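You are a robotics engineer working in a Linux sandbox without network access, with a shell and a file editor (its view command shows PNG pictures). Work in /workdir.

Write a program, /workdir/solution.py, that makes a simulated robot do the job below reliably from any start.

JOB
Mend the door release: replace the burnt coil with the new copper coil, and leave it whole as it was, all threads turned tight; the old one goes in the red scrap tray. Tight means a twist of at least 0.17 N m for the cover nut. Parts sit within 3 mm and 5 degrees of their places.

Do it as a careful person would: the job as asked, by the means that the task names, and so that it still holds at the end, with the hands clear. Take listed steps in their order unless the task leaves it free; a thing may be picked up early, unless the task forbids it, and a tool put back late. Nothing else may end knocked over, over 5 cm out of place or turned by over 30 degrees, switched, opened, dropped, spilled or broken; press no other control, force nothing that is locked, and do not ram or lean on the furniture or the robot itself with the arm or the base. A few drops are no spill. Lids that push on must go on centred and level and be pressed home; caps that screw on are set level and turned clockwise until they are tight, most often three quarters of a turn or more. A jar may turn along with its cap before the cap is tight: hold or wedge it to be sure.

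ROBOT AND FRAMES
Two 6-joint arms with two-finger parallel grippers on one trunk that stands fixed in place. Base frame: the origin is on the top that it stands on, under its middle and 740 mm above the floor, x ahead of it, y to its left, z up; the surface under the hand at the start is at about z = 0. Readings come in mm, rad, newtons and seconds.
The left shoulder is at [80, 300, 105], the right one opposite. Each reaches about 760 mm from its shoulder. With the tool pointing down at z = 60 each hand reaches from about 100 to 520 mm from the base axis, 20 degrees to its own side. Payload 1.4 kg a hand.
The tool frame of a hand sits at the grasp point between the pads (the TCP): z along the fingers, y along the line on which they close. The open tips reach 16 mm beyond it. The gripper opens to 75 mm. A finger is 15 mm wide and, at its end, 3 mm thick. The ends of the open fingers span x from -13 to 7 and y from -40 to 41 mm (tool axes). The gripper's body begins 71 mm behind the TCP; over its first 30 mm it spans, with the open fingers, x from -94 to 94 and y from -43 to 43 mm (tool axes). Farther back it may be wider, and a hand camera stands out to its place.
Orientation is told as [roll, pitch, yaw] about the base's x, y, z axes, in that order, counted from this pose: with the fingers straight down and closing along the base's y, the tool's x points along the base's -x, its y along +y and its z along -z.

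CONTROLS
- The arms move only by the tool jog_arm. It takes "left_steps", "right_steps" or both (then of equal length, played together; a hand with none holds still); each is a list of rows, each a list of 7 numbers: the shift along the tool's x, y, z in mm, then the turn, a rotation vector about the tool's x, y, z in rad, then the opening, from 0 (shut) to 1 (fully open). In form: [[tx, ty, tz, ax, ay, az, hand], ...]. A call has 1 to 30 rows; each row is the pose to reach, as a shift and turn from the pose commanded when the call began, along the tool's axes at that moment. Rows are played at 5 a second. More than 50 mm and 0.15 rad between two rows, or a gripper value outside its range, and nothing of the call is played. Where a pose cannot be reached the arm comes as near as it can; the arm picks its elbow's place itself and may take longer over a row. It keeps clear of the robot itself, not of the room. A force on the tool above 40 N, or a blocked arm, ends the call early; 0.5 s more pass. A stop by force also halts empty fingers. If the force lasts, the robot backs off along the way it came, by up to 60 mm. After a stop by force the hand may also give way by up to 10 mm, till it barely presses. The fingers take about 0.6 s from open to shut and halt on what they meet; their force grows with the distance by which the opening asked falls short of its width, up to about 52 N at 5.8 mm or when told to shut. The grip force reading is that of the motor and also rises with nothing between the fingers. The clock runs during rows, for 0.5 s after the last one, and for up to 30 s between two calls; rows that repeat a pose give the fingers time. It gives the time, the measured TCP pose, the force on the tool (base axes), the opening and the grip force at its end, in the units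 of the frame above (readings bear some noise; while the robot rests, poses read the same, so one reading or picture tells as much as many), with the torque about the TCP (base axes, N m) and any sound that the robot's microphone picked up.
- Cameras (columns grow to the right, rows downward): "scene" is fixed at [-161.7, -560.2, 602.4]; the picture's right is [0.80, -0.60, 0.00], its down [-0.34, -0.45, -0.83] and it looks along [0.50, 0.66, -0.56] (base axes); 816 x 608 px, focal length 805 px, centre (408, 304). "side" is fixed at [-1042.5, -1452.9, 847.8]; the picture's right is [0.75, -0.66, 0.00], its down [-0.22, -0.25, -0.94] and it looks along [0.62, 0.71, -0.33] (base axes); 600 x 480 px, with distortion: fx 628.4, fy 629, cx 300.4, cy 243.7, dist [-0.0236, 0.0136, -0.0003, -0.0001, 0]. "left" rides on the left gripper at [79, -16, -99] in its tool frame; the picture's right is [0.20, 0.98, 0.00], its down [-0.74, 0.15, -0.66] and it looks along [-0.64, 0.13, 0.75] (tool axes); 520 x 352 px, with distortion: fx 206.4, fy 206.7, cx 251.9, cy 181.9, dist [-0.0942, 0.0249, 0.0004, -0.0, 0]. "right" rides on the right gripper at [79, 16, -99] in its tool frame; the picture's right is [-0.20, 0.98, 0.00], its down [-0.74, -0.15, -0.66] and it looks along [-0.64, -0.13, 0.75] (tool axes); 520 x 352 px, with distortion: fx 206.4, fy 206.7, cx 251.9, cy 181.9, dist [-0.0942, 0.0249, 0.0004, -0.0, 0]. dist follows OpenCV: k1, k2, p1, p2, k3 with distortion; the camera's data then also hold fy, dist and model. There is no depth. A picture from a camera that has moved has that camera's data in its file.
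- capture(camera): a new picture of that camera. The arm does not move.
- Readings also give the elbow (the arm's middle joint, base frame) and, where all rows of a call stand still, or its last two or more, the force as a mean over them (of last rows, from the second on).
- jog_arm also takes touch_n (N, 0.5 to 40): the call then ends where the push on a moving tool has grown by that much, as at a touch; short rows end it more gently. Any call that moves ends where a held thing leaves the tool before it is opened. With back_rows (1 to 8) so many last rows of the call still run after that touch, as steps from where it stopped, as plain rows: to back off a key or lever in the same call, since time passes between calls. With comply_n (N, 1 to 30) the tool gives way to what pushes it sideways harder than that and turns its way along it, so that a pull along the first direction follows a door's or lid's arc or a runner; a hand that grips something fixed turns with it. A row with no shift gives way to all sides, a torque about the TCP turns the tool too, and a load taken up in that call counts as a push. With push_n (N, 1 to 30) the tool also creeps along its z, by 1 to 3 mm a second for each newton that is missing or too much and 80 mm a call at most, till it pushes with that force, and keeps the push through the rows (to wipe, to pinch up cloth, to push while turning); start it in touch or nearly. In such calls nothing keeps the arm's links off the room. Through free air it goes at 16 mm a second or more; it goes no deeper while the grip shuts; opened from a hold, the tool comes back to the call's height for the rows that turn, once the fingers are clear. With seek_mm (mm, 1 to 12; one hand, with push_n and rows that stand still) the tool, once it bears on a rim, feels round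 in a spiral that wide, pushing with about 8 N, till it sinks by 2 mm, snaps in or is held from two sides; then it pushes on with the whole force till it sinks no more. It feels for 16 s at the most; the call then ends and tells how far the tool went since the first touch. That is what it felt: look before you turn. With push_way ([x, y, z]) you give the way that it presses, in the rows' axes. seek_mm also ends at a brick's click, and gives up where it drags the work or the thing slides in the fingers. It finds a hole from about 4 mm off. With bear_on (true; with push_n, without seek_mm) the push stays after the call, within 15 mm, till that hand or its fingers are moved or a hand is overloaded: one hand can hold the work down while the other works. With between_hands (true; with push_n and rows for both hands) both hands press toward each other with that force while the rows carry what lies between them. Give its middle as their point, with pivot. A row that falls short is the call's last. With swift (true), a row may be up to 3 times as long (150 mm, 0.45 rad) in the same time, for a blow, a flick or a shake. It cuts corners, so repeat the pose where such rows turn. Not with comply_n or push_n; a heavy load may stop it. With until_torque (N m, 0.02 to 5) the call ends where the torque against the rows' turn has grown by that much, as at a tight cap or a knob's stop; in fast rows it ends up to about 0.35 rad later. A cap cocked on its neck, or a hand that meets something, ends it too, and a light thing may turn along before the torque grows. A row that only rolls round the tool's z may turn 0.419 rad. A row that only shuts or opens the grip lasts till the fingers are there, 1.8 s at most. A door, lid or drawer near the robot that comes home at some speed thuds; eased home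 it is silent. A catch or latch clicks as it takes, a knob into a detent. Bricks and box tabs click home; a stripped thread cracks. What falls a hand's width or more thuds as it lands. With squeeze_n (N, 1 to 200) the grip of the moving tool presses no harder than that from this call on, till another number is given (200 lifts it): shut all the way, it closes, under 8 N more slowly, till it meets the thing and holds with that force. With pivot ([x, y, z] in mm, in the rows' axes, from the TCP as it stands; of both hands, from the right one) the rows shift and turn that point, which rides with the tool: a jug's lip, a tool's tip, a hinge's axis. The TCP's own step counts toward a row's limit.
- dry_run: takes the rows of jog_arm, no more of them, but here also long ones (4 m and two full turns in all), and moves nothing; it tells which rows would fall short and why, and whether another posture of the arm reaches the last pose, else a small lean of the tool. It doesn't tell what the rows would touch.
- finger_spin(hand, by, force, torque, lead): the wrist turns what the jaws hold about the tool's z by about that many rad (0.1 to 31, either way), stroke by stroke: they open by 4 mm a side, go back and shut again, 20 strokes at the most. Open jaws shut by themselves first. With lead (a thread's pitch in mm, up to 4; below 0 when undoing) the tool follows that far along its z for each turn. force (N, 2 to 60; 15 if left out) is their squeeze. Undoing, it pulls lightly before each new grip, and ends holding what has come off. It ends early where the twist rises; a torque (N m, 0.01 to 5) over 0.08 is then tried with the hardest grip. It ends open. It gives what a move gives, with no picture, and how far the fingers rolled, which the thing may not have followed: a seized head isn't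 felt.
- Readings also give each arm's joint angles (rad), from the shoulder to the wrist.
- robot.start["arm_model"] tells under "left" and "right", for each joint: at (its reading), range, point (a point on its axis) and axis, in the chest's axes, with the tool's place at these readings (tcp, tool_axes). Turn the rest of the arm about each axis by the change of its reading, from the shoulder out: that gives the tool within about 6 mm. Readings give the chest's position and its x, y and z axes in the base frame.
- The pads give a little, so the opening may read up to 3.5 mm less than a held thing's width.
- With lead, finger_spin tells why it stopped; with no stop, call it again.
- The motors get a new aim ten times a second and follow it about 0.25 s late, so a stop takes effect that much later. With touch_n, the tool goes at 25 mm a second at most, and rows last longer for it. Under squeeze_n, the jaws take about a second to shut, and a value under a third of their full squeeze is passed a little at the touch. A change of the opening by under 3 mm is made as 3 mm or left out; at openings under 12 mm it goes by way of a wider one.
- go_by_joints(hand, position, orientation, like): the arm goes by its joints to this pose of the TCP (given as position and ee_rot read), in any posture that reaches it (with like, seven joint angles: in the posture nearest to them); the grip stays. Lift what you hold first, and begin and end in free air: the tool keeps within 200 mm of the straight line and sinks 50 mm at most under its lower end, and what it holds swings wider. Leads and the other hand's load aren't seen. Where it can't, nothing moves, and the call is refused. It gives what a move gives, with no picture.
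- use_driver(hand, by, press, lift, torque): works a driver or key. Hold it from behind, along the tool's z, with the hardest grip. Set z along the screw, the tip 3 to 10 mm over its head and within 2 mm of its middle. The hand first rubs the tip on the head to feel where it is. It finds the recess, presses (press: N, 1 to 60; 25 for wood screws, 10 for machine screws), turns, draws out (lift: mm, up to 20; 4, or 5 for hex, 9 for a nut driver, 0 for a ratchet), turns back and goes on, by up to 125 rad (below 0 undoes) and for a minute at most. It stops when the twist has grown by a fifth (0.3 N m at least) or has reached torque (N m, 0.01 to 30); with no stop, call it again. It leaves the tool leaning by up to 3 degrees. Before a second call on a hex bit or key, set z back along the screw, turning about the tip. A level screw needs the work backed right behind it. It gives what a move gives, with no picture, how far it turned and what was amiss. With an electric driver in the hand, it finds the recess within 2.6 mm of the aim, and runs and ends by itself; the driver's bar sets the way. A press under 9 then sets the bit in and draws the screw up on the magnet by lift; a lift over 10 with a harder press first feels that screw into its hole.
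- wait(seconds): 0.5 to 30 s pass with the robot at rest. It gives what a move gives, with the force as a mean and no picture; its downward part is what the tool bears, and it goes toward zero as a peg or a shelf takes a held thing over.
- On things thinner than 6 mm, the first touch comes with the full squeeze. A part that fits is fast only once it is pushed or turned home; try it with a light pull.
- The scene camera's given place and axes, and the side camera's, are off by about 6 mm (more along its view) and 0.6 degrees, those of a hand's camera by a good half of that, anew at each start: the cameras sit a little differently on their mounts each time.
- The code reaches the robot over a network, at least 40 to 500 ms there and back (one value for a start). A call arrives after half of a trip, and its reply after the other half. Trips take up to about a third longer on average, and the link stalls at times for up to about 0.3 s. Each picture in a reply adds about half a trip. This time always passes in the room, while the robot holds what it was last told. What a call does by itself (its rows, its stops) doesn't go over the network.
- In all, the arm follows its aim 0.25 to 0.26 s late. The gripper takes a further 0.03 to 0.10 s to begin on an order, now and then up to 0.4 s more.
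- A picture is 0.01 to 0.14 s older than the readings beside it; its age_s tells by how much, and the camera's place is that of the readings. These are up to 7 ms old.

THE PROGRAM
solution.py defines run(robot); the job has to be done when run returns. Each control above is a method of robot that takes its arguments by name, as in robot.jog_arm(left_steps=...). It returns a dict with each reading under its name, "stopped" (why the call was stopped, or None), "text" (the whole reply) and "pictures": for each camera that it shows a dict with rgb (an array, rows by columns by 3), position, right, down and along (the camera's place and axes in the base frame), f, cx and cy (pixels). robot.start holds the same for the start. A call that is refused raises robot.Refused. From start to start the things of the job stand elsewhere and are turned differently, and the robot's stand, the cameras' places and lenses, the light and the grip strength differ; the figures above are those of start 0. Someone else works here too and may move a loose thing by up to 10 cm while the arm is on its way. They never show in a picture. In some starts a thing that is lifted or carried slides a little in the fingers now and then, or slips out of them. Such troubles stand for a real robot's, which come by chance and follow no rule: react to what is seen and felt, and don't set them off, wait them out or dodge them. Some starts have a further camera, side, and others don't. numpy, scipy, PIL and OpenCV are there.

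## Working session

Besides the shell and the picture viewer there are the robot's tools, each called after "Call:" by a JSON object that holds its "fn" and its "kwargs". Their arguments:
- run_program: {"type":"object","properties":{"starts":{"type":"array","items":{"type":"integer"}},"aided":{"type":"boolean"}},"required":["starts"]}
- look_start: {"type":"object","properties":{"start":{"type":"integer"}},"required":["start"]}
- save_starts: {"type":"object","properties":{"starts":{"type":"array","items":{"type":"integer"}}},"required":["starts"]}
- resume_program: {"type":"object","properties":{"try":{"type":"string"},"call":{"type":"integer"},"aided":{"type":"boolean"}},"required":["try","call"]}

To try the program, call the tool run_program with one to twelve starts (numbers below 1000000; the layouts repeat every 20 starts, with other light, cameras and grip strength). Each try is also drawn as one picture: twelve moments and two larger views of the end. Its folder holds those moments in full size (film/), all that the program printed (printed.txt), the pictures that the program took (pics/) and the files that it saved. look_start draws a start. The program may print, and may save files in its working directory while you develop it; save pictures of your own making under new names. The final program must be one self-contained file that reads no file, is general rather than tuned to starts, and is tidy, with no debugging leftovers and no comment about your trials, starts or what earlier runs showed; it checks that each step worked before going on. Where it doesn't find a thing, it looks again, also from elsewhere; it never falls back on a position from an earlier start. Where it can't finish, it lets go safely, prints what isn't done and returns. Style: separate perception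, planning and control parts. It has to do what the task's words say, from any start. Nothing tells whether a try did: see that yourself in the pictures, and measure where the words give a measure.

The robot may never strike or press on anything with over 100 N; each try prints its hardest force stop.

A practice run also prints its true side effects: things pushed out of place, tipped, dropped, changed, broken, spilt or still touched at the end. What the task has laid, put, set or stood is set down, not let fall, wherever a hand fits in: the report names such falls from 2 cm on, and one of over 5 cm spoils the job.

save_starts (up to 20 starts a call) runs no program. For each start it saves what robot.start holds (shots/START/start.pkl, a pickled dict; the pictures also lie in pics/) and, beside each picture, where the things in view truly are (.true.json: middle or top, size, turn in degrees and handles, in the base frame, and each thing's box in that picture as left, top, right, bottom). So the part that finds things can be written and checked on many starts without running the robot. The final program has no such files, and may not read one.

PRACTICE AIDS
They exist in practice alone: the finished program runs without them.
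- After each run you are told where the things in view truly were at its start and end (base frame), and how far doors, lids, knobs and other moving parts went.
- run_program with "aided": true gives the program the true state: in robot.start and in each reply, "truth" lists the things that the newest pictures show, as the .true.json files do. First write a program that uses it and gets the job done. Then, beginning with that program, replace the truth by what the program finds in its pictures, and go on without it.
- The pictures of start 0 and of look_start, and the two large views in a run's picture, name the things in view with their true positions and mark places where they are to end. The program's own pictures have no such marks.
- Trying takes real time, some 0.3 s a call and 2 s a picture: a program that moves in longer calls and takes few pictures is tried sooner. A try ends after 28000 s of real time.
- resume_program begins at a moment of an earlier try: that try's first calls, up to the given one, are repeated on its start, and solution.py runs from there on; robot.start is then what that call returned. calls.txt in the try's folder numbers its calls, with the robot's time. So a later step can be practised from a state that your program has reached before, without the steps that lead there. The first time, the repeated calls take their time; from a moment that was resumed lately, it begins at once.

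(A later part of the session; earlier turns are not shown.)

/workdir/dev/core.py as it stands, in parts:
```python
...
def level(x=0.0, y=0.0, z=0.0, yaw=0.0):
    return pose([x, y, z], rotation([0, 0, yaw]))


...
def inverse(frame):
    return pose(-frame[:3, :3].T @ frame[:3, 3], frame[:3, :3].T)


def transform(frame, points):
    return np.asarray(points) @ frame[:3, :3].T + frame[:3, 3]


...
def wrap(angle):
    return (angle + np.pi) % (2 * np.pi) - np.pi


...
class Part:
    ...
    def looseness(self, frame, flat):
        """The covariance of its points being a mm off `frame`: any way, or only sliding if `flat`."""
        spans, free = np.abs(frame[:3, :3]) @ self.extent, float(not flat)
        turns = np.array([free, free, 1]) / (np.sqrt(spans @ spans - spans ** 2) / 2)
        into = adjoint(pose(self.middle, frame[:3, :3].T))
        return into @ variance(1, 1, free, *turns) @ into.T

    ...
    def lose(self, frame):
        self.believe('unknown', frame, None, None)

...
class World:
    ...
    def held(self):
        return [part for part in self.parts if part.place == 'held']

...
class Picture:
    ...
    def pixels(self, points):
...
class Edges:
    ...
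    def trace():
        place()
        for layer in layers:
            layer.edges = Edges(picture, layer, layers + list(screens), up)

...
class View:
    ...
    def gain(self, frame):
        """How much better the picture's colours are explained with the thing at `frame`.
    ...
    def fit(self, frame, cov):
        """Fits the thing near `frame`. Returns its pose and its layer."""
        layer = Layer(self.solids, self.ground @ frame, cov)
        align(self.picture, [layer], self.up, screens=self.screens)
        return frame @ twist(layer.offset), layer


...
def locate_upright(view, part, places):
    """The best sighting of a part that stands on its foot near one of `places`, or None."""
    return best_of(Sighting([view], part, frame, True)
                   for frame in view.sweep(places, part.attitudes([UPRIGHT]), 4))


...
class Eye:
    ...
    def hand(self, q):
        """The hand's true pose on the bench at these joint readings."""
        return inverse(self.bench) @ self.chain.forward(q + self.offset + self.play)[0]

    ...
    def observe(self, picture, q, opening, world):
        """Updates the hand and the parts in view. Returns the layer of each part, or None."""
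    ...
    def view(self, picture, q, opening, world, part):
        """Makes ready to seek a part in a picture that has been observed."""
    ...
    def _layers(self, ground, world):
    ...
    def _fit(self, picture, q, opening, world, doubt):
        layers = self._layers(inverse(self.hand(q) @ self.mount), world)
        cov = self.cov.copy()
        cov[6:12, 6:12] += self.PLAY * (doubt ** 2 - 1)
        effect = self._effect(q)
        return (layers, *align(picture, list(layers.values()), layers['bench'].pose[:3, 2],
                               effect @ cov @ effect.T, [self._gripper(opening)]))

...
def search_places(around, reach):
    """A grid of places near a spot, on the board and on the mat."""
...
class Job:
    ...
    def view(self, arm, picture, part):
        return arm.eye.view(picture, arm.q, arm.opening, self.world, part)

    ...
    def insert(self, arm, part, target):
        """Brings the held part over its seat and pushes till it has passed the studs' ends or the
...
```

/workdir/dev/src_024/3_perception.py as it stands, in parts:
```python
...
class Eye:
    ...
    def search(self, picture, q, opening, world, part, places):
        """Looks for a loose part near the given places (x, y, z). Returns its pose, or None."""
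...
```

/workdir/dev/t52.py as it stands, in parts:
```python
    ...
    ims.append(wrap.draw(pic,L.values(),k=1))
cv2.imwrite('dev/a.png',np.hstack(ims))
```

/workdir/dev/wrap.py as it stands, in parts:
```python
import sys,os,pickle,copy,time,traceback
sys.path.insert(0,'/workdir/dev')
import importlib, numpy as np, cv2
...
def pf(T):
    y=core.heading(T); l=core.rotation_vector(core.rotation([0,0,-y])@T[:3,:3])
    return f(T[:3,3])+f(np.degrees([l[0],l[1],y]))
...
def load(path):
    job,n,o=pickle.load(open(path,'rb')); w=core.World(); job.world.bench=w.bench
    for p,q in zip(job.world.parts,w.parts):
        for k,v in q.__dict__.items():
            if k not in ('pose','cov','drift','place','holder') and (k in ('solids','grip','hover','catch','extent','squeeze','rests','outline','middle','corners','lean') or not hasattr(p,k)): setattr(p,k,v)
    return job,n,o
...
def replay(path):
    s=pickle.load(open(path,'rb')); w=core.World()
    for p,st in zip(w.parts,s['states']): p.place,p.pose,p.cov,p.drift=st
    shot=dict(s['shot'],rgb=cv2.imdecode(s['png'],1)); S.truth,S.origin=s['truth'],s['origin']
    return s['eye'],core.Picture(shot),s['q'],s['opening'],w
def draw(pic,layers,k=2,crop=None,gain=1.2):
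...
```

```bash
cd /workdir && grep -E "^\[(35[5-9]|36[0-9]|37[0-1])\]" runs/031_start162/trace.txt | grep -v "track " | cut -c1-330 | head -60
```

```text
[355] look (25.6 94.3 28.9)(0.1 36.0 -18.1) jump (0.1 0.0 -0.4) bench:0.76/88 nutA:0.67/28 cover:0.88/49 0.6s
[356]     jog_arm left 4 {'squeeze_n': 200} t 926.5 w 22.1 F [-0.4, 0.2, 0.2] Mz -0.01 
[356] > travel  left (25.2 94.3 28.2)(0.2 36.0 -18.2)
[357]     jog_arm left 10  t 929.2 w 22.1 F [6.3, -3.3, -0.5] Mz -0.09 
[358] look (25.1 94.6 71.5)(-0.3 30.1 -17.8) jump (-0.2 0.0 0.1) bench:0.86/140 nutA:0.79/13HELD(-7.2 -0.1 -16.2)(0.0 47.9 0.0)at(11.3 98.8 61.1)(-0.5 78.0 -18.0)err(-0.2 0.4 1.8)tilt78 cover:0.86/66 0.5s
[358] > park  nutA 
[358] > plan_parking  left nutA 
[358] < plan_parking (47.0 102.7 9.6)(0.0 12.3 -17.8)
[358] > travel  left (43.6 103.9 27.0)(0.0 -35.5 -17.8)
[359]     jog_arm left 16  t 934.1 w 22.1 F [4.3, -2.3, 2.3] Mz 0.04 
[360] look (39.5 105.5 41.2)(0.2 -34.7 -18.3) jump (-3.9 2.8 -2.1) bench:0.46/113 nutA:0.80/14HELD(-7.0 -0.1 -16.3)(-0.0 47.8 0.0)at(42.8 104.3 23.8)(0.1 13.1 -18.2)err(-2.5 1.7 0.6)tilt12 cover:0.65/50 0.7s
[361]     jog_arm left 3  t 935.8 w 22.1 F [-1.0, 2.3, 3.4] Mz -0.12 
[361] > put_down  left nutA (47.0 102.7 9.6)(0.0 12.3 -17.8)
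[361] > press left 13.00
[362]     jog_arm left 7  t 937.9 w 22.1 F [-3.9, 4.2, 13.1] Mz -0.09 
[363] look (43.2 105.9 27.6)(0.6 -35.1 -17.3) jump (1.2 0.1 0.6) bench:0.41/104 nutA:0.73/14HELD(-7.2 -0.2 -16.4)(-0.1 47.7 0.1)at(46.6 104.9 10.1)(0.4 12.6 -17.1)err(-1.8 1.3 0.9)tilt12 cover:0.51/27 0.6s
[364]     jog_arm left 4  t 939.9 w 43.0 F [2.6, -0.1, 0.9] Mz -0.07 
[364] > travel  left (43.4 105.6 28.4)(0.5 -35.2 -17.4)
[365]     jog_arm left 8  t 942.2 w 43.0 F [2.1, 1.7, -5.5] Mz -0.13 
[365] > find  nutA
[365] > travel  left (48.2 104.3 135.0)(0.0 0.0 0.0) 75.00
[366]     jog_arm left 20  t 943.5 w 75.0 F [3.0, 1.9, -5.4] Mz -0.12 ["left hand out of reach, approached as far as the arm can: row 3 (row 3: the arm would meet the robot's body; short by 12.0 mm and 0.0 rad)"]
[366] REFUSED go_by_joints it found no way there; nothing moved
[366] < travel RAISED the left arm fell short of a pose
[366] < find RAISED the left arm fell short of a pose
[366] < put_down RAISED the left arm fell short of a pose
[366] < park RAISED the left arm fell short of a pose
[366] < start_nut RAISED the left arm fell short of a pose
[366] > recover 
[366] RECOVER step 12 call 366
[366] > travel  left (16.7 112.4 72.1)(0.4 -36.3 -17.4)
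[367]     go_by_joints left 0 {'hand': 'left', 'position': [250.0, 214.0, 82.8], 'orientation': [-0.016, -0.688, -0.314], 'like': [0.464, -0.757, 0.0, 2.569, 0.648, 1.649, 0.115]} t 944.6 w 75.0 F [-1.0, 0.0, 0.0] Mz -0.02 
[368]     jog_arm left 14  t 945.4 w 75.0 F [0.9, 0.8, -2.8] Mz 0.0 ["left hand out of reach, approached as far as the arm can: row 1 (row 1: the arm would meet the robot's body; short by 15.0 mm and 0.017 rad)"]
[369]     go_by_joints left 0 {'hand': 'left', 'position': [249.8, 214.1, 82.6], 'orientation': [-0.017, -0.686, -0.314], 'like': [0.463, -0.759, 0.0, 2.571, 0.648, 1.648, 0.115]} t 946.3 w 75.0 F [-0.8, 0.5, 0.5] Mz -0.02 
[369] < travel RAISED the left arm fell short of a pose
[369] < recover RAISED the left arm fell short of a pose
[369] > recover 
[369] RECOVER step 12 call 369
[369] > travel  left (16.3 112.5 71.8)(0.4 -36.1 -17.4)
[370]     jog_arm left 14  t 947.2 w 75.0 F [0.5, -0.4, -1.5] Mz 0.02 ["left hand out of reach, approached as far as the arm can: row 1 (row 1: the arm would meet the robot's body; short by 16.0 mm and 0.017 rad)"]
[371]     go_by_joints left 0 {'hand': 'left', 'position': [249.8, 214.3, 82.7], 'orientation': [-0.017, -0.686, -0.313], 'like': [0.463, -0.759, 0.0, 2.571, 0.648, 1.648, 0.115]} t 948.0 w 75.0 F [0.2, -0.4, 0.2] Mz -0.01 
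[371] < travel RAISED the left arm fell short of a pose
[371] < recover RAISED the left arm fell short of a pose
[371] > recover 
[371] RECOVER step 12 call 371
[371] > travel  left (16.3 112.6 71.9)(0.3 -36.1 -17.4)
```

```bash
cd /workdir
grep -E "^\[21[456]\] look" runs/031_start142/trace.txt | cut -c1-140; cat > dev/t53.py <<'E'
import sys; sys.path.insert(0,'/workdir/dev')
from core import *
import wrap,pickle,numpy as np,cv2
ims=[]
for a in sys.argv[1:]:
    r,n=a.split(':')
    eye,pic,q,op,w=wrap.replay(f'runs/{r}/look_{int(n):04d}.pkl')
    for p in w.held(): p.holder=None
    print('prior',wrap.pf(eye.hand(q)))
    L0=eye._layers(inverse(eye.hand(q)@eye.mount),w)
    L=eye.observe(pic,q,op,w); H=eye.hand(q); print('post',wrap.pf(H),L and {(k if k=='bench' else k.name):(round(l.quality,2),int(l.sought)) for k,l in L.items() if l.sought>3})
    ims.append(wrap.draw(pic,L.values() if L else [],k=2))
cv2.imwrite('dev/a.png',np.vstack(ims))
E
python3 dev/t53.py 031_start142:216; sed -n '/^GOOD_FIT/p;/^SLIDE/p;/^class Layer/,/^class Sighting/p' src/3_perception.py | grep -v "^$" | head -150
```

```text
[214] look (0.5 -1.3 111.7)(-0.2 -0.1 -90.1) jump (0.8 -1.0 -1.2) bench:0.81/296 nutB:0.85/30 cover:0.96/73 bar:0.95/105 burnt:0.65/54HELD(0
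[216] look (17.3 -271.4 61.1)(-0.3 0.0 179.8) jump (1.5 -0.1 -4.2) bench:0.52/114 bar:0.68/6 burnt:0.64/56HELD(0.7 -0.1 -28.8)(0.0 -0.7 0.3)
prior (15.8 -271.2 65.3)(0.1 0.1 179.9)
post (17.3 -271.4 61.1)(-0.3 0.0 179.8) {'bench': (np.float64(0.52), 114), 'retainer bar': (np.float64(0.68), 6), 'scrap tray': (np.float64(0.17), 166), 'burnt coil': (np.float64(0.64), 56)}
SLIDE = variance(6, 0.3, 6, 0.01, 0.15, 0.01)
class Layer:
    """Solids as a picture should show them, at `pose` in the camera's frame.
    `cov` is how far they may be off by themselves; if they ride with the camera, its own error
    does not move them.
    """
    def __init__(self, solids, expected, cov=None, rides=False):
        self.solids, self.expected, self.pose, self.rides = solids, expected, expected, rides
        self.cov = np.zeros((6, 6)) if cov is None else cov
        self.offset, self.fitted_cov = np.zeros(6), self.cov
        self.edges, self.found, self.sought = None, 0.0, 0.0
    def shift(self, camera):
        base = self.expected if self.rides else twist(camera) @ self.expected
        self.pose = base @ twist(self.offset)
    @property
    def quality(self):
        """The share of its edges that were found in the picture."""
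        return self.found / (self.sought + 3)
def cast(layers, rays, up):
    """Depth, shaded colour, trust and a label of the first face on each ray."""
    count = len(rays)
    depth, colour = np.full(count, np.inf), np.zeros((count, 3))
    trust, label = np.full(count, -1.0), np.zeros((count, 3))
    for layer in layers:
        axes = layer.pose[:3, :3]
        eye, local = -axes.T @ layer.pose[:3, 3], rays @ axes
        for solid in layer.solids:
            toward = solid.middle - eye
            along = local @ toward
            near = np.flatnonzero((toward @ toward - along ** 2 < solid.radius ** 2)
                                  & (along > -solid.radius))
            if len(near):
                distance, face = solid.hit(eye, local[near])
                first = distance < depth[near]
                near, normals = near[first], solid.normals[face[first]] @ axes.T
                depth[near], trust[near], label[near] = distance[first], solid.trust, normals
                colour[near] = solid.colour * (0.68 + 0.32 * np.clip(normals @ up, -0.5, 1))[:, None]
    return depth, colour, trust, label
class Edges:
    """The points on a layer's edges that should be visible, and the contrast expected there.
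    Between two pale faces, the light decides which is the brighter, so either way counts.
    """
    def __init__(self, picture, layer, layers, up):
        frame = layer.pose
        eye = inverse(frame)[:3, 3]
        facing = [(solid, solid.edges_facing(eye)) for solid in layer.solids]
        points = np.vstack([solid.points[chosen] for solid, chosen in facing])
        strides = np.vstack([solid.strides[chosen] for solid, chosen in facing]) @ frame[:3, :3].T
        trust = np.concatenate([np.full(chosen.sum(), solid.trust) for solid, chosen in facing])
        inside = picture.shows(transform(frame, points))
        points, strides, trust = points[inside], strides[inside], trust[inside]
        seen = transform(frame, points)
        pixels, distance = picture.pixels(seen), np.linalg.norm(seen, axis=1)
        rays = seen / distance[:, None]
        aside = np.cross(rays, strides)
        aside /= np.linalg.norm(aside, axis=1)[:, None] + 1e-9
        along = (picture.pixels(seen + 0.1 * strides) - pixels) * 10
        length = np.linalg.norm(along, axis=1) + 1e-9
        along /= length[:, None]
        probe = aside * 1.3 / picture.focal[0]
        hits = cast(layers, np.vstack([rays, rays + probe, rays - probe]), up)
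        depth, colour, borders, label = (np.split(values, 3) for values in hits)
        step = (colour[1] - colour[2]) / ((colour[1] + colour[2]).mean(1, keepdims=True) / 2 + 10)
        contrast = np.linalg.norm(step, axis=1) / np.sqrt(3)
        parted = ((np.abs(label[1] - label[2]).sum(1) > 0.8)
                  | (np.abs(1 / depth[1] - 1 / depth[2]) * distance ** 2 > 6))
        pale = parted & (np.minimum(colour[1].min(1), colour[2].min(1)) > 105) & (trust == 1)
        step[pale], contrast[pale] = 1, 0.2
        keep = ((depth[0] > distance - 0.7) & (borders[1] >= 0) & (borders[2] >= 0)
                & (contrast > 0.18))
        self.points, self.pixels, self.along = points[keep], pixels[keep], along[keep]
        self.across = np.c_[-self.along[:, 1], self.along[:, 0]]
        self.mix = step[keep] / np.abs(step[keep]).sum(1, keepdims=True)
        self.contrast, self.pale = contrast[keep], pale[keep]
        self.weight = (np.minimum(1, length / 3) * trust * np.clip(contrast / 0.6, 0.4, 1))[keep]
    def __len__(self):
        return len(self.points)
    def score(self, picture, pixels, blur, chosen=slice(None)):
        """How much edge the picture holds at each of several placements of the points."""
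        gradients = picture.gradients(pixels, blur)
        mix = self.mix[chosen, None]
        across, along = (np.einsum('hnk,nk->hn', gradients,
                                   (way[chosen, :, None] * mix).reshape(-1, 6).astype(np.float32))
                         for way in (self.across, self.along))
        strength = np.where(self.pale[chosen], np.abs(across), across) - np.abs(along)
        return np.clip(strength / (0.6 * self.contrast[chosen]), 0, 1) @ self.weight[chosen]
    def match(self, picture, reach):
        """The three best edges in the picture across each point: their offsets and strengths."""
        steps = np.arange(-reach - 1.5, reach + 1.51, 0.5)
        line = self.pixels[:, None] + steps[:, None] * self.across[:, None]
        profile = sum(picture.colours(line + k * self.along[:, None]) for k in (-1, 0, 1)) / 3
        signal, light = (profile * self.mix[:, None]).sum(2), profile.mean(2)
        slope = signal[:, 3:] - signal[:, :-3]
        slope[self.pale] = np.abs(slope[self.pale])
        strength = slope / ((light[:, 3:] + light[:, :-3]) / 2 + 10) / self.contrast[:, None]
        is_peak = (slope[:, 1:-1] >= slope[:, :-2]) & (slope[:, 1:-1] > slope[:, 2:])
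        peaks = np.where(is_peak, strength[:, 1:-1], 0)
        best, rows = np.argsort(-peaks, 1)[:, :3], np.arange(len(self))[:, None]
        before, at, after = (slope[rows, best + k] for k in range(3))
        fine = np.clip(0.5 * (before - after) / np.minimum(before - 2 * at + after, -1e-6), -.5, .5)
        offsets = steps[best + 1] + 0.75 + 0.5 * fine
        return offsets, np.clip((peaks[rows, best] - 0.08) / 0.22, 0, 1)
def best_guess(picture, groups, cov):
    """Samples twists from `cov`, coarse to fine, for the one that lays edges best on the picture.
    Each group is a set of edges with the flow of their pixels under the twist.
    """
    root, total = matrix_root(cov), sum(len(edges) for edges, _ in groups)
    if not total:
        return np.zeros(6)
    thin = slice(None, None, 1 + total // 260)
    groups = [(edges, flow[thin] @ root) for edges, flow in groups if len(edges)]
    spread = np.sqrt(np.median(np.concatenate([(flow ** 2).sum((1, 2)) for _, flow in groups])))
    best, scatter = np.zeros(6), np.eye(6) * 1.2
    for blur in [blur for blur in (4.0, 2.5, 1.5) if blur < spread]:
        trials = np.vstack([best, best + SAMPLES @ scatter.T])
        score = sum(edges.score(picture, edges.pixels[thin] + np.einsum('nik,hk->hni', flow, trials),
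                                blur, thin) for edges, flow in groups)
        order = np.argsort(0.4 * (trials ** 2).sum(1) - score * thin.step)
        best = trials[order[0]]
        scatter = matrix_root(np.cov(trials[order[:25]].T) * 0.6)
    return root @ best
def align(picture, layers, up, camera_cov=None, screens=()):
    """Fits the camera's error and each layer's own to the picture's edges, all together.
    Returns the twist of the scene in the camera's frame and its covariance. `screens` are further
    layers that only hide things or stand behind them.
    """
    camera_cov = np.zeros((6, 6)) if camera_cov is None else camera_cov
    roots = [matrix_root(camera_cov)] + [matrix_root(layer.cov) for layer in layers]
    state = np.zeros((len(roots), 6))
    def place():
        for layer, root, own in zip(layers, roots[1:], state[1:]):
            layer.offset = root @ own
            layer.shift(roots[0] @ state[0])
    def trace():
        place()
        for layer in layers:
            layer.edges = Edges(picture, layer, layers + list(screens), up)
    def guess(index, groups):
        cov = roots[index] @ roots[index].T
        state[index] = np.linalg.lstsq(roots[index], best_guess(picture, groups, cov), 1e-7)[0]
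    if camera_cov.any():
        trace()
        guess(0, [(layer.edges, picture.flow(np.eye(4), transform(layer.pose, layer.edges.points)))
                  for layer in layers if not layer.rides])
    trace()
    for index, layer in enumerate(layers, 1):
        guess(index, [(layer.edges, picture.flow(layer.pose, layer.edges.points))])
    for reach in (4.0, 2.0):
        trace()
        matches = [layer.edges.match(picture, reach) if len(layer.edges) else None
```

View /workdir/dev/a.png

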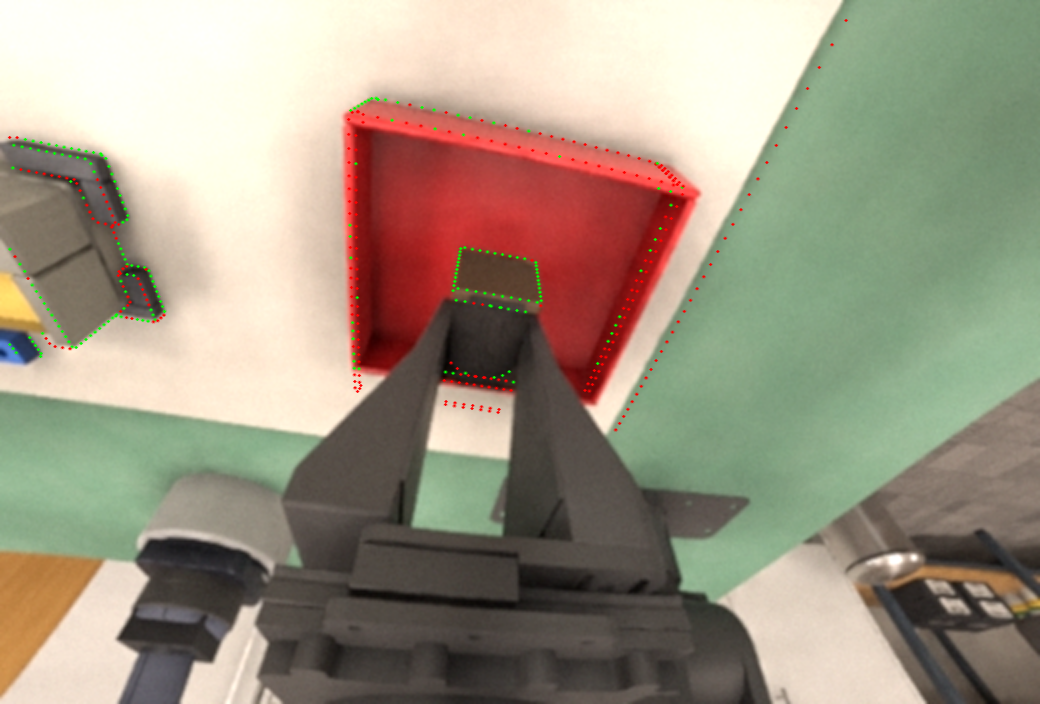

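```bash
cd /workdir && grep -nE "^(GOOD_FIT|POOR_FIT|SURE_FIT|SAMPLES)|GOOD_FIT,.*=" src/3_perception.py; sed -n '/    for reach in (4.0, 2.0):/,/^class Sighting/p' src/3_perception.py | grep -v "^$"; cat > dev/t54.py <<'E'
import sys; sys.path.insert(0,'/workdir/dev')
from core import *
import core,wrap,pickle,numpy as np,cv2
for a in sys.argv[1:]:
    r,n=a.split(':')
    eye,pic,q,op,w=wrap.replay(f'runs/{r}/look_{int(n):04d}.pkl')
    print('prior',wrap.pf(eye.hand(q)),'tray',wrap.pf(w.tray.pose),np.sqrt(np.diag(w.tray.cov)).round(3), [np.array(t['centre'])-wrap.S.origin for t in wrap.S.truth if 'tray' in t['name']])
    kept = 0.8 * np.exp(-np.abs(q - eye.last_q) / 0.3); decay = np.r_[np.ones(6), kept, np.ones(6)]
    eye.play, eye.cov = eye.play * kept, eye.cov * np.outer(decay, decay); eye.cov[6:12, 6:12] += eye.PLAY * (1 - kept ** 2); eye.cov[:6, :6] += np.diag(4e-6 * np.abs(q - eye.last_q) + 1e-8)
    for doubt in (1,1.5,2,3,4):
        L,cam,cov=eye._fit(pic,q,op,w,doubt)
        H=inverse(L['bench'].pose)@inverse(eye.mount)
        print(doubt,wrap.pf(H),{(k if k=='bench' else k.name):(round(float(l.quality),2),int(l.sought)) for k,l in L.items() if l.sought>3})
E
python3 dev/t54.py 031_start142:216
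```

```text
5:POOR_FIT, GOOD_FIT, SURE_FIT = 0.25, 0.45, 0.55
7:SAMPLES = np.random.default_rng(0).standard_normal((900, 6))
    for reach in (4.0, 2.0):
        trace()
        matches = [layer.edges.match(picture, reach) if len(layer.edges) else None
                   for layer in layers]
        for scale in np.geomspace(0.7 * reach, 0.2 * reach + 0.3, 4):
            normal, pull = np.eye(state.size), -state.ravel()
            for index, (layer, match) in enumerate(zip(layers, matches), 1):
                layer.found = layer.sought = 0.0
                if match is None:
                    continue
                edges, (offsets, strengths) = layer.edges, match
                moved = picture.pixels(transform(layer.pose, edges.points)) - edges.pixels
                misses = offsets - (moved * edges.across).sum(1)[:, None]
                belief = strengths / (1 + (misses / scale) ** 2) ** 2
                pick = np.arange(len(edges)), belief.argmax(1)
                miss, weight = misses[pick], belief[pick] * edges.weight / max(scale, 0.8) ** 2
                own = np.einsum('ni,nik->nk', edges.across, picture.flow(layer.pose, edges.points))
                shared = own @ adjoint(inverse(layer.pose)) * (not layer.rides)
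                slopes = np.hstack([shared @ roots[0], own @ roots[index]])
                columns = np.r_[:6, 6 * index:6 * index + 6]
                normal[np.ix_(columns, columns)] += slopes.T @ (slopes * weight[:, None])
                pull[columns] += slopes.T @ (weight * miss)
                layer.found = (strengths[pick] * (np.abs(miss) < 1)) @ edges.weight
                layer.sought = edges.weight.sum()
            state += np.linalg.solve(normal, pull).reshape(-1, 6)
            place()
    fitted = np.linalg.inv(normal)
    covs = [root @ fitted[6 * i:6 * i + 6, 6 * i:6 * i + 6] @ root.T for i, root in enumerate(roots)]
    for layer, cov in zip(layers, covs[1:]):
        layer.fitted_cov = cov
    return roots[0] @ state[0], covs[0]
class View:
    """A picture in which a thing made of `solids` is sought; the first of them is its core.
    `ground` is the frame of its poses in the camera's, and `screens` are the layers of all else.
    """
    SHIFTS = np.c_[grid(*[np.arange(-21, 22, 3.0)] * 2), np.zeros(225)]
    def __init__(self, picture, ground, solids, screens):
        self.picture, self.ground, self.solids, self.screens = picture, ground, solids, screens
        self.up, self.tones, body = ground[:3, 2], picture.tones(), solids[0]
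        self.core = body.middle + 0.6 * (body.corners[::1 + len(body.corners) // 12] - body.middle)
        self.pixels = grid(*(np.arange(1, size, 2) for size in picture.size))
        self.rays = picture.rays(self.pixels)
        self.depth, colours, trust, _ = cast(screens, self.rays, self.up)
        self.unexplained = self.misfit(self.pixels, colours) * (trust >= 0)
    def misfit(self, pixels, colours):
        """From 0 to 1, how unlike these colours the picture is at these pixels."""
        index = np.clip(np.rint(pixels), 0, self.picture.size - 1).astype(int)
        wanted = np.log((colours + 8) / np.add(BOARD, 8))
        error = self.tones[index[..., 1], index[..., 0]] - wanted
        hue, vividness = (np.linalg.norm(logs - logs.mean(-1, keepdims=True), axis=-1)
                          for logs in (error, wanted))
        excess = np.maximum(np.abs(error.mean(-1)) / 0.7, hue / (0.22 + 0.35 * vividness))
        return np.clip((excess - 0.6) / 0.8, 0, 1)
    def likely_shifts(self, frame):
        """The shifts of the thing from `frame` at which the picture has the colours of its core."""
        points = transform(self.ground, transform(frame, self.core) + self.SHIFTS[:, None])
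        shown = self.picture.shows(points)
        if not shown.any():
            return self.SHIFTS[:0]
        rays = points[len(points) // 2]
        rays = rays / np.linalg.norm(rays, axis=1)[:, None]
        colours = cast([Layer(self.solids, self.ground @ frame)], rays, self.up)[1]
        alike = shown & (self.misfit(self.picture.pixels(points), colours) < 0.5)
        return self.SHIFTS[alike.mean(1) > 0.4]
    def gain(self, frame):
        """How much better the picture's colours are explained with the thing at `frame`.
        Pale faces earn little, as a shadow on the board looks the same.
        """
        seen = transform(self.ground @ frame, np.vstack([solid.corners for solid in self.solids]))
        seen /= np.linalg.norm(seen, axis=1)[:, None]
        toward = seen.mean(0)
        near = np.flatnonzero(self.rays @ toward > (seen @ toward).min())
        depth, colours, _, _ = cast([Layer(self.solids, self.ground @ frame)], self.rays[near], self.up)
        front = depth < self.depth[near]
        near, colours = near[front], colours[front]
        gains = self.unexplained[near] - self.misfit(self.pixels[near], colours)
        return gains @ np.where((colours.min(1) > 80) & (gains > 0), 0.02, 0.2)
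    def sweep(self, places, attitudes, count):
        """The best poses, by edges and colours, in one of `attitudes` near one of `places`."""
        results = []
        for place, attitude in itertools.product(places, attitudes):
            frame = level(*place) @ attitude
            shifts = self.likely_shifts(frame)
            if not len(shifts):
                continue
            layer = Layer(self.solids, self.ground @ frame)
            edges = Edges(self.picture, layer, [layer] + self.screens, self.up)
            if edges.weight.sum() < 5:
                continue
            thin = slice(None, None, 1 + len(edges) // 120)
            points = transform(self.ground, transform(frame, edges.points[thin]) + shifts[:, None])
            score = edges.score(self.picture, self.picture.pixels(points), 1.5, thin)
            evidence = (score.max() - 0.35 * edges.weight[thin].sum()) * thin.step
            frame = level(*shifts[score.argmax()]) @ frame
            results.append((evidence + self.gain(frame), frame))
        return [frame for _, frame in sorted(results, key=lambda result: -result[0])[:count]]
    def fit(self, frame, cov):
        """Fits the thing near `frame`. Returns its pose and its layer."""
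        layer = Layer(self.solids, self.ground @ frame, cov)
        align(self.picture, [layer], self.up, screens=self.screens)
        return frame @ twist(layer.offset), layer
class Sighting:
prior (15.8 -271.2 65.3)(0.1 0.1 179.9) tray (14.7 -271.9 8.0)(0.0 0.0 179.7) [0.27 0.4  0.   0.   0.   0.  ] [array([  20., -275.,   22.])]
1 (17.3 -271.4 61.1)(-0.3 0.0 179.8) {'bench': (0.52, 114), 'retainer bar': (0.68, 6), 'scrap tray': (0.17, 166), 'burnt coil': (0.64, 56)}
1.5 (16.6 -270.4 58.6)(-0.7 0.0 179.7) {'bench': (0.45, 114), 'retainer bar': (0.57, 6), 'scrap tray': (0.19, 167), 'burnt coil': (0.64, 56)}
2 (16.5 -270.4 58.5)(-0.8 0.1 179.6) {'bench': (0.44, 114), 'retainer bar': (0.55, 6), 'scrap tray': (0.19, 167), 'burnt coil': (0.64, 56)}
3 (16.2 -269.6 56.0)(-1.2 0.1 179.7) {'bench': (0.39, 113), 'retainer bar': (0.56, 6), 'scrap tray': (0.36, 167), 'burnt coil': (0.66, 56)}
4 (16.0 -269.7 55.8)(-1.3 0.3 179.6) {'bench': (0.39, 114), 'retainer bar': (0.54, 6), 'scrap tray': (0.35, 166), 'burnt coil': (0.66, 56)}
```

```bash
cd /workdir && cat > dev/t55.py <<'E'
import sys,glob; sys.path.insert(0,'/workdir/dev')
from core import *
import core,wrap,pickle,numpy as np,re,os
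rows=[]
for r in sorted(glob.glob('runs/029_*')+glob.glob('runs/031_*')):
    tr=open(r+'/trace.txt').read(); m=re.search(r'CHECKPOINT step 8 call (\d+)',tr); n8=int(m.group(1))
    files=sorted(glob.glob(r+'/look_*.pkl')); prev=None; out={'tray':[],'coil':[]}
    for f in files:
        n=int(f[-8:-4])
        if n>n8: break
        s=pickle.load(open(f,'rb'))
        if prev is not None:
            cam=(prev['eye'].hand(prev['q'])@prev['eye'].mount)[:3,3]
            for k,i in (('tray',6),('coil',5)):
                a,b=prev['states'][i],s['states'][i]
                if b[1] is None: continue
                if a[1] is None or not np.allclose(a[1],b[1]):
                    t=[t for t in (prev['truth'] or []) if wrap.TN.get(t['name'])==k]
                    if t: e=b[1][:2,3]-(np.array(t[0]['centre'])-prev['origin'])[:2]+([0,1] if k=='tray' else 0); d=np.linalg.norm(b[1][:3,3]-cam); out[k].append((n,d,np.linalg.norm(e),np.sqrt(np.trace(b[2][:2,:2])))); rows.append((k,d,np.linalg.norm(e)))
        prev=s
    print(r[5:],*[k+' '+' '.join('%d:%.0f/%.1f/%.1f'%x for x in (v[:2]+v[2:][-1:]))+' n%d'%len(v) for k,v in out.items()],sep=' | ')
rows=np.array([(k=='tray',d,e) for k,d,e in rows])
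for lo in range(100,520,50):
    for t in (0,1):
        e=rows[(rows[:,0]==t)&(rows[:,1]>lo)&(rows[:,1]<lo+50),2]
        if len(e): print(lo,'tray' if t else 'coil',len(e),np.percentile(e,[50,90,100]).round(1))
E
OMP_NUM_THREADS=1 python3 dev/t55.py
```

```text
029_start121 | tray 5:355/0.6/4.2 10:356/0.6/0.5 227:363/0.7/0.4 n35 | coil 5:420/1.2/4.2 10:388/1.7/0.7 227:397/1.6/0.4 n7
029_start122 | tray 5:327/7.5/4.2 10:348/6.8/0.5 85:386/6.5/0.5 n12 | coil 5:435/2.2/4.2 10:374/3.3/0.8 14:417/3.6/0.7 n3
029_start124 | tray 5:365/0.5/4.2 7:413/1.7/1.8 187:293/1.4/0.4 n30 | coil 5:387/1.2/4.2 12:408/1.2/0.7 205:273/1.3/0.4 n12
029_start125 | tray 5:441/0.9/4.2 10:354/1.5/0.5 202:366/1.1/0.4 n30 | coil 12:405/1.4/4.2 14:360/1.7/0.7 224:272/1.6/0.5 n8
029_start131 | tray 5:366/0.4/4.2 10:347/1.6/0.5 176:336/2.3/0.4 n26 | coil 5:459/1.6/4.2 10:413/1.5/0.9 198:332/0.9/0.4 n4
029_start132 | tray 12:434/0.6/4.2 14:374/0.7/0.5 n2 | coil 5:295/0.8/4.2 10:333/1.7/0.5 14:355/1.6/0.5 n4
029_start133 | tray 12:458/1.3/4.2 14:382/0.7/0.5 198:294/0.4/0.5 n4 | coil 5:360/3.8/4.2 7:286/0.7/0.4 211:265/0.5/0.5 n27
029_start134 | tray 5:438/0.9/4.2 10:362/1.8/0.5 211:295/0.6/0.4 n18 | coil 5:394/1.4/4.2 10:370/1.5/0.7 14:371/1.5/0.6 n4
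029_start135 | tray 5:353/0.4/4.2 10:346/1.9/0.5 175:348/1.4/0.4 n26 | coil 5:471/1.7/4.2 10:416/0.5/1.0 14:421/0.4/0.9 n3
029_start136 | tray 5:420/0.8/4.2 10:359/1.8/0.5 187:297/1.0/0.5 n17 | coil 5:370/0.7/4.2 7:250/0.8/0.4 231:275/0.9/0.5 n12
029_start138 | tray 5:364/0.5/4.2 10:350/1.7/0.5 209:462/1.4/0.8 n30 | coil 5:392/0.9/4.2 10:340/4.8/0.6 223:282/2.1/0.4 n11
029_start139 | tray 5:441/0.8/4.2 10:363/1.6/0.5 228:337/1.2/0.4 n24 | coil 5:399/1.5/4.2 10:389/2.0/0.7 99:321/1.4/0.4 n4
031_start141 | tray 5:349/0.6/4.2 10:353/0.8/0.5 197:320/0.9/0.4 n34 | coil 5:429/1.4/4.2 10:390/2.1/0.7 208:214/1.4/0.5 n6
031_start142 | tray 5:333/7.5/4.2 10:353/6.8/0.5 85:386/6.7/0.5 n12 | coil 5:436/0.6/4.2 10:375/2.5/0.8 14:421/3.1/0.8 n3
031_start143 | tray 5:397/0.8/4.2 10:352/0.5/0.5 233:358/0.9/0.4 n19 | coil 5:380/1.5/4.2 10:356/1.3/0.9 235:288/0.8/0.4 n9
031_start147 | tray 12:410/1.5/4.2 14:372/0.4/0.5 256:394/0.9/0.6 n8 | coil 5:328/1.0/4.2 10:343/1.7/0.5 185:365/1.6/0.6 n7
031_start148 | tray 5:370/0.4/4.2 10:346/1.9/0.5 177:336/1.2/0.4 n27 | coil 5:439/1.2/4.2 10:400/1.4/0.7 n2
031_start151 | tray 5:366/0.4/4.2 10:345/1.6/0.5 177:341/1.0/0.4 n27 | coil 5:466/0.8/4.2 10:419/1.6/0.9 12:457/1.6/0.9 n3
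031_start152 | tray 12:429/0.4/4.2 14:373/0.3/0.5 n2 | coil 5:298/0.8/4.2 10:334/3.3/0.6 14:359/2.6/0.5 n4
031_start154 | tray 5:410/0.6/4.2 10:351/1.5/0.5 225:294/0.7/0.4 n18 | coil 5:412/1.6/4.2 10:369/1.5/0.7 14:372/1.4/0.6 n4
031_start158 | tray 5:361/0.3/4.2 10:348/1.5/0.5 177:342/1.2/0.4 n27 | coil 5:394/0.7/4.2 10:348/1.1/0.6 198:345/1.6/0.4 n15
031_start161 | tray 5:346/7.4/4.2 10:349/7.3/0.6 207:175/8.4/0.3 n23 | coil 5:419/1.2/4.2 10:385/1.5/0.7 182:392/1.9/0.5 n4
031_start162 | tray 5:327/0.9/4.2 10:353/1.1/0.5 225:384/1.3/0.4 n35 | coil 20:284/0.2/4.2 179:397/1.4/0.7 225:417/1.4/0.6 n3
031_start172 | tray 12:423/6.5/4.2 14:362/6.5/0.5 n2 | coil 5:287/0.9/4.2 10:325/2.6/0.6 14:345/2.1/0.5 n4
150 coil 2 [1.1 1.2 1.2]
150 tray 1 [8.4 8.4 8.4]
200 coil 27 [1.  2.  2.8]
200 tray 1 [7.7 7.7 7.7]
250 coil 41 [1.3 1.8 4.2]
250 tray 11 [0.9 1.2 1.4]
300 coil 28 [1.6 3.7 4.8]
300 tray 189 [1.  2.3 8.3]
350 coil 39 [1.5 2.2 3.8]
350 tray 216 [0.8 6.5 7.1]
400 coil 22 [1.4 2.1 3.6]
400 tray 65 [0.6 1.2 6.5]
450 coil 4 [1.6 1.7 1.7]
450 tray 5 [1.4 1.4 1.4]
```

```bash
cd /workdir && sed -n '/^class Sighting/,/^class Eye/p' src/3_perception.py | grep -v "^$"; cat > dev/t56.py <<'E'
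import sys; sys.path.insert(0,'/workdir/dev')
from core import *
import core,wrap,pickle,numpy as np,cv2
ims=[]
for a in sys.argv[1:]:
    r,n=a.split(':')
    eye,pic,q,op,w=wrap.replay(f'runs/{r}/look_{int(n):04d}.pkl')
    est=w.tray.pose; w.tray.lose(None)
    L=eye.observe(pic,q,op,w); v=eye.view(pic,q,op,w,w.tray); row=[]
    s=locate_upright(v,w.tray,search_places(np.zeros(2),np.inf))
    for F in (s.pose,level(20,-276,8,np.pi/2),level(20,-276,8,0)):
        F2,l=v.fit(F,w.tray.looseness(F,True)*.3)
        print(r,n,wrap.pf(F2),'q %.2f/%d gain %.1f'%(l.quality,l.sought,v.gain(F2)))
        c=pic.pixels(transform(v.ground,[[20,-276,20]]))[0].astype(int); x0,y0=max(c[0]-50,0),max(c[1]-40,0)
        im=wrap.draw(pic,[l],k=5,crop=(x0,y0,x0+100,y0+80),gain=1); row.append(cv2.resize(im,(500,400)))
    ims.append(np.hstack(row))
cv2.imwrite('dev/a.png',np.vstack(ims))
E
python3 dev/t56.py 031_start142:5 031_start172:12
```

```text
class Sighting:
    """A part fitted to some views from a guess, lying `flat` or propped up, and how well it fits."""
    def __init__(self, views, part, guess, flat, doubts=(2.2,)):
        looseness = part.looseness(guess, flat)
        for doubt in doubts:
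            cov = looseness * doubt ** 2
            for view in views:
                guess, layer = view.fit(guess, cov)
                cov = 3 * layer.fitted_cov + 0.5 * looseness
        frames, layers = zip(*(view.fit(guess, 0.6 * looseness) for view in views))
        gain = sum(view.gain(frame) for view, frame in zip(views, frames))
        self.pose, self.flat = frames[0], flat
        self.evidence = gain + sum(layer.found - 0.4 * layer.sought for layer in layers)
        self.quality = np.mean([layer.quality for layer in layers])
        self.rank = self.evidence - 0.1 * abs(self.evidence) * (not flat)
        self.sure = self.quality > SURE_FIT and self.evidence > 10 * len(views)
def best_of(sightings):
    return max(sightings, key=lambda sighting: sighting.rank, default=None)
def locate_upright(view, part, places):
    """The best sighting of a part that stands on its foot near one of `places`, or None."""
    return best_of(Sighting([view], part, frame, True)
                   for frame in view.sweep(places, part.attitudes([UPRIGHT]), 4))
def locate(views, part, places, terrain, guesses=()):
    """The best sighting of a part that has fallen near one of `places`, or None.
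    It lies flat on one of its faces, unless the `terrain` has something there to prop it up.
    """
    def propped(frame):
        return terrain.tops(transform(frame, part.outline), 3).max() > BOARD_TOP
    def flat(frame):
        floor = max(0, terrain.tops(transform(frame, [part.middle]), 0).max())
        return Sighting(views, part, part.resting(frame, floor), True)
    guesses = list(guesses)
    for rest, spots in itertools.product(part.rests, (places, terrain.perches(places))):
        guesses += views[0].sweep(spots, part.attitudes([rest]), 3)
    sightings = [flat(frame) for frame in guesses]
    sightings += [Sighting(views, part, frame, False, (5, 2.5)) for frame in guesses if propped(frame)]
    for number, sample in enumerate(SAMPLES[:30] if sightings else ()):
        leaders = sorted(sightings, key=lambda sighting: -sighting.rank)[:3]
        frame = leaders[number % len(leaders)].pose
        frame = frame @ twist(4 * matrix_root(part.looseness(frame, False)) @ sample)
        free = propped(frame) and number % 4
        sightings.append(Sighting(views, part, frame, False, (4, 2.2)) if free else flat(frame))
    return best_of(sighting for sighting in sightings if sighting.flat or propped(sighting.pose))
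class Eye:
031_start142 5 (12.0 -233.0 8.0)(0.0 0.0 161.5) q 0.00/0 gain 0.0
031_start142 5 (20.0 -276.0 8.0)(0.0 0.0 90.0) q 0.00/0 gain 0.0
031_start142 5 (20.0 -276.0 8.0)(0.0 0.0 0.0) q 0.00/0 gain 0.0
031_start172 12 (20.0 -276.7 8.0)(0.0 0.0 89.9) q 0.75/162 gain 243.9
031_start172 12 (20.1 -276.5 8.0)(0.0 0.0 90.0) q 0.78/163 gain 243.5
031_start172 12 (20.0 -276.2 8.0)(0.0 0.0 0.0) q 0.07/159 gain 207.3
```

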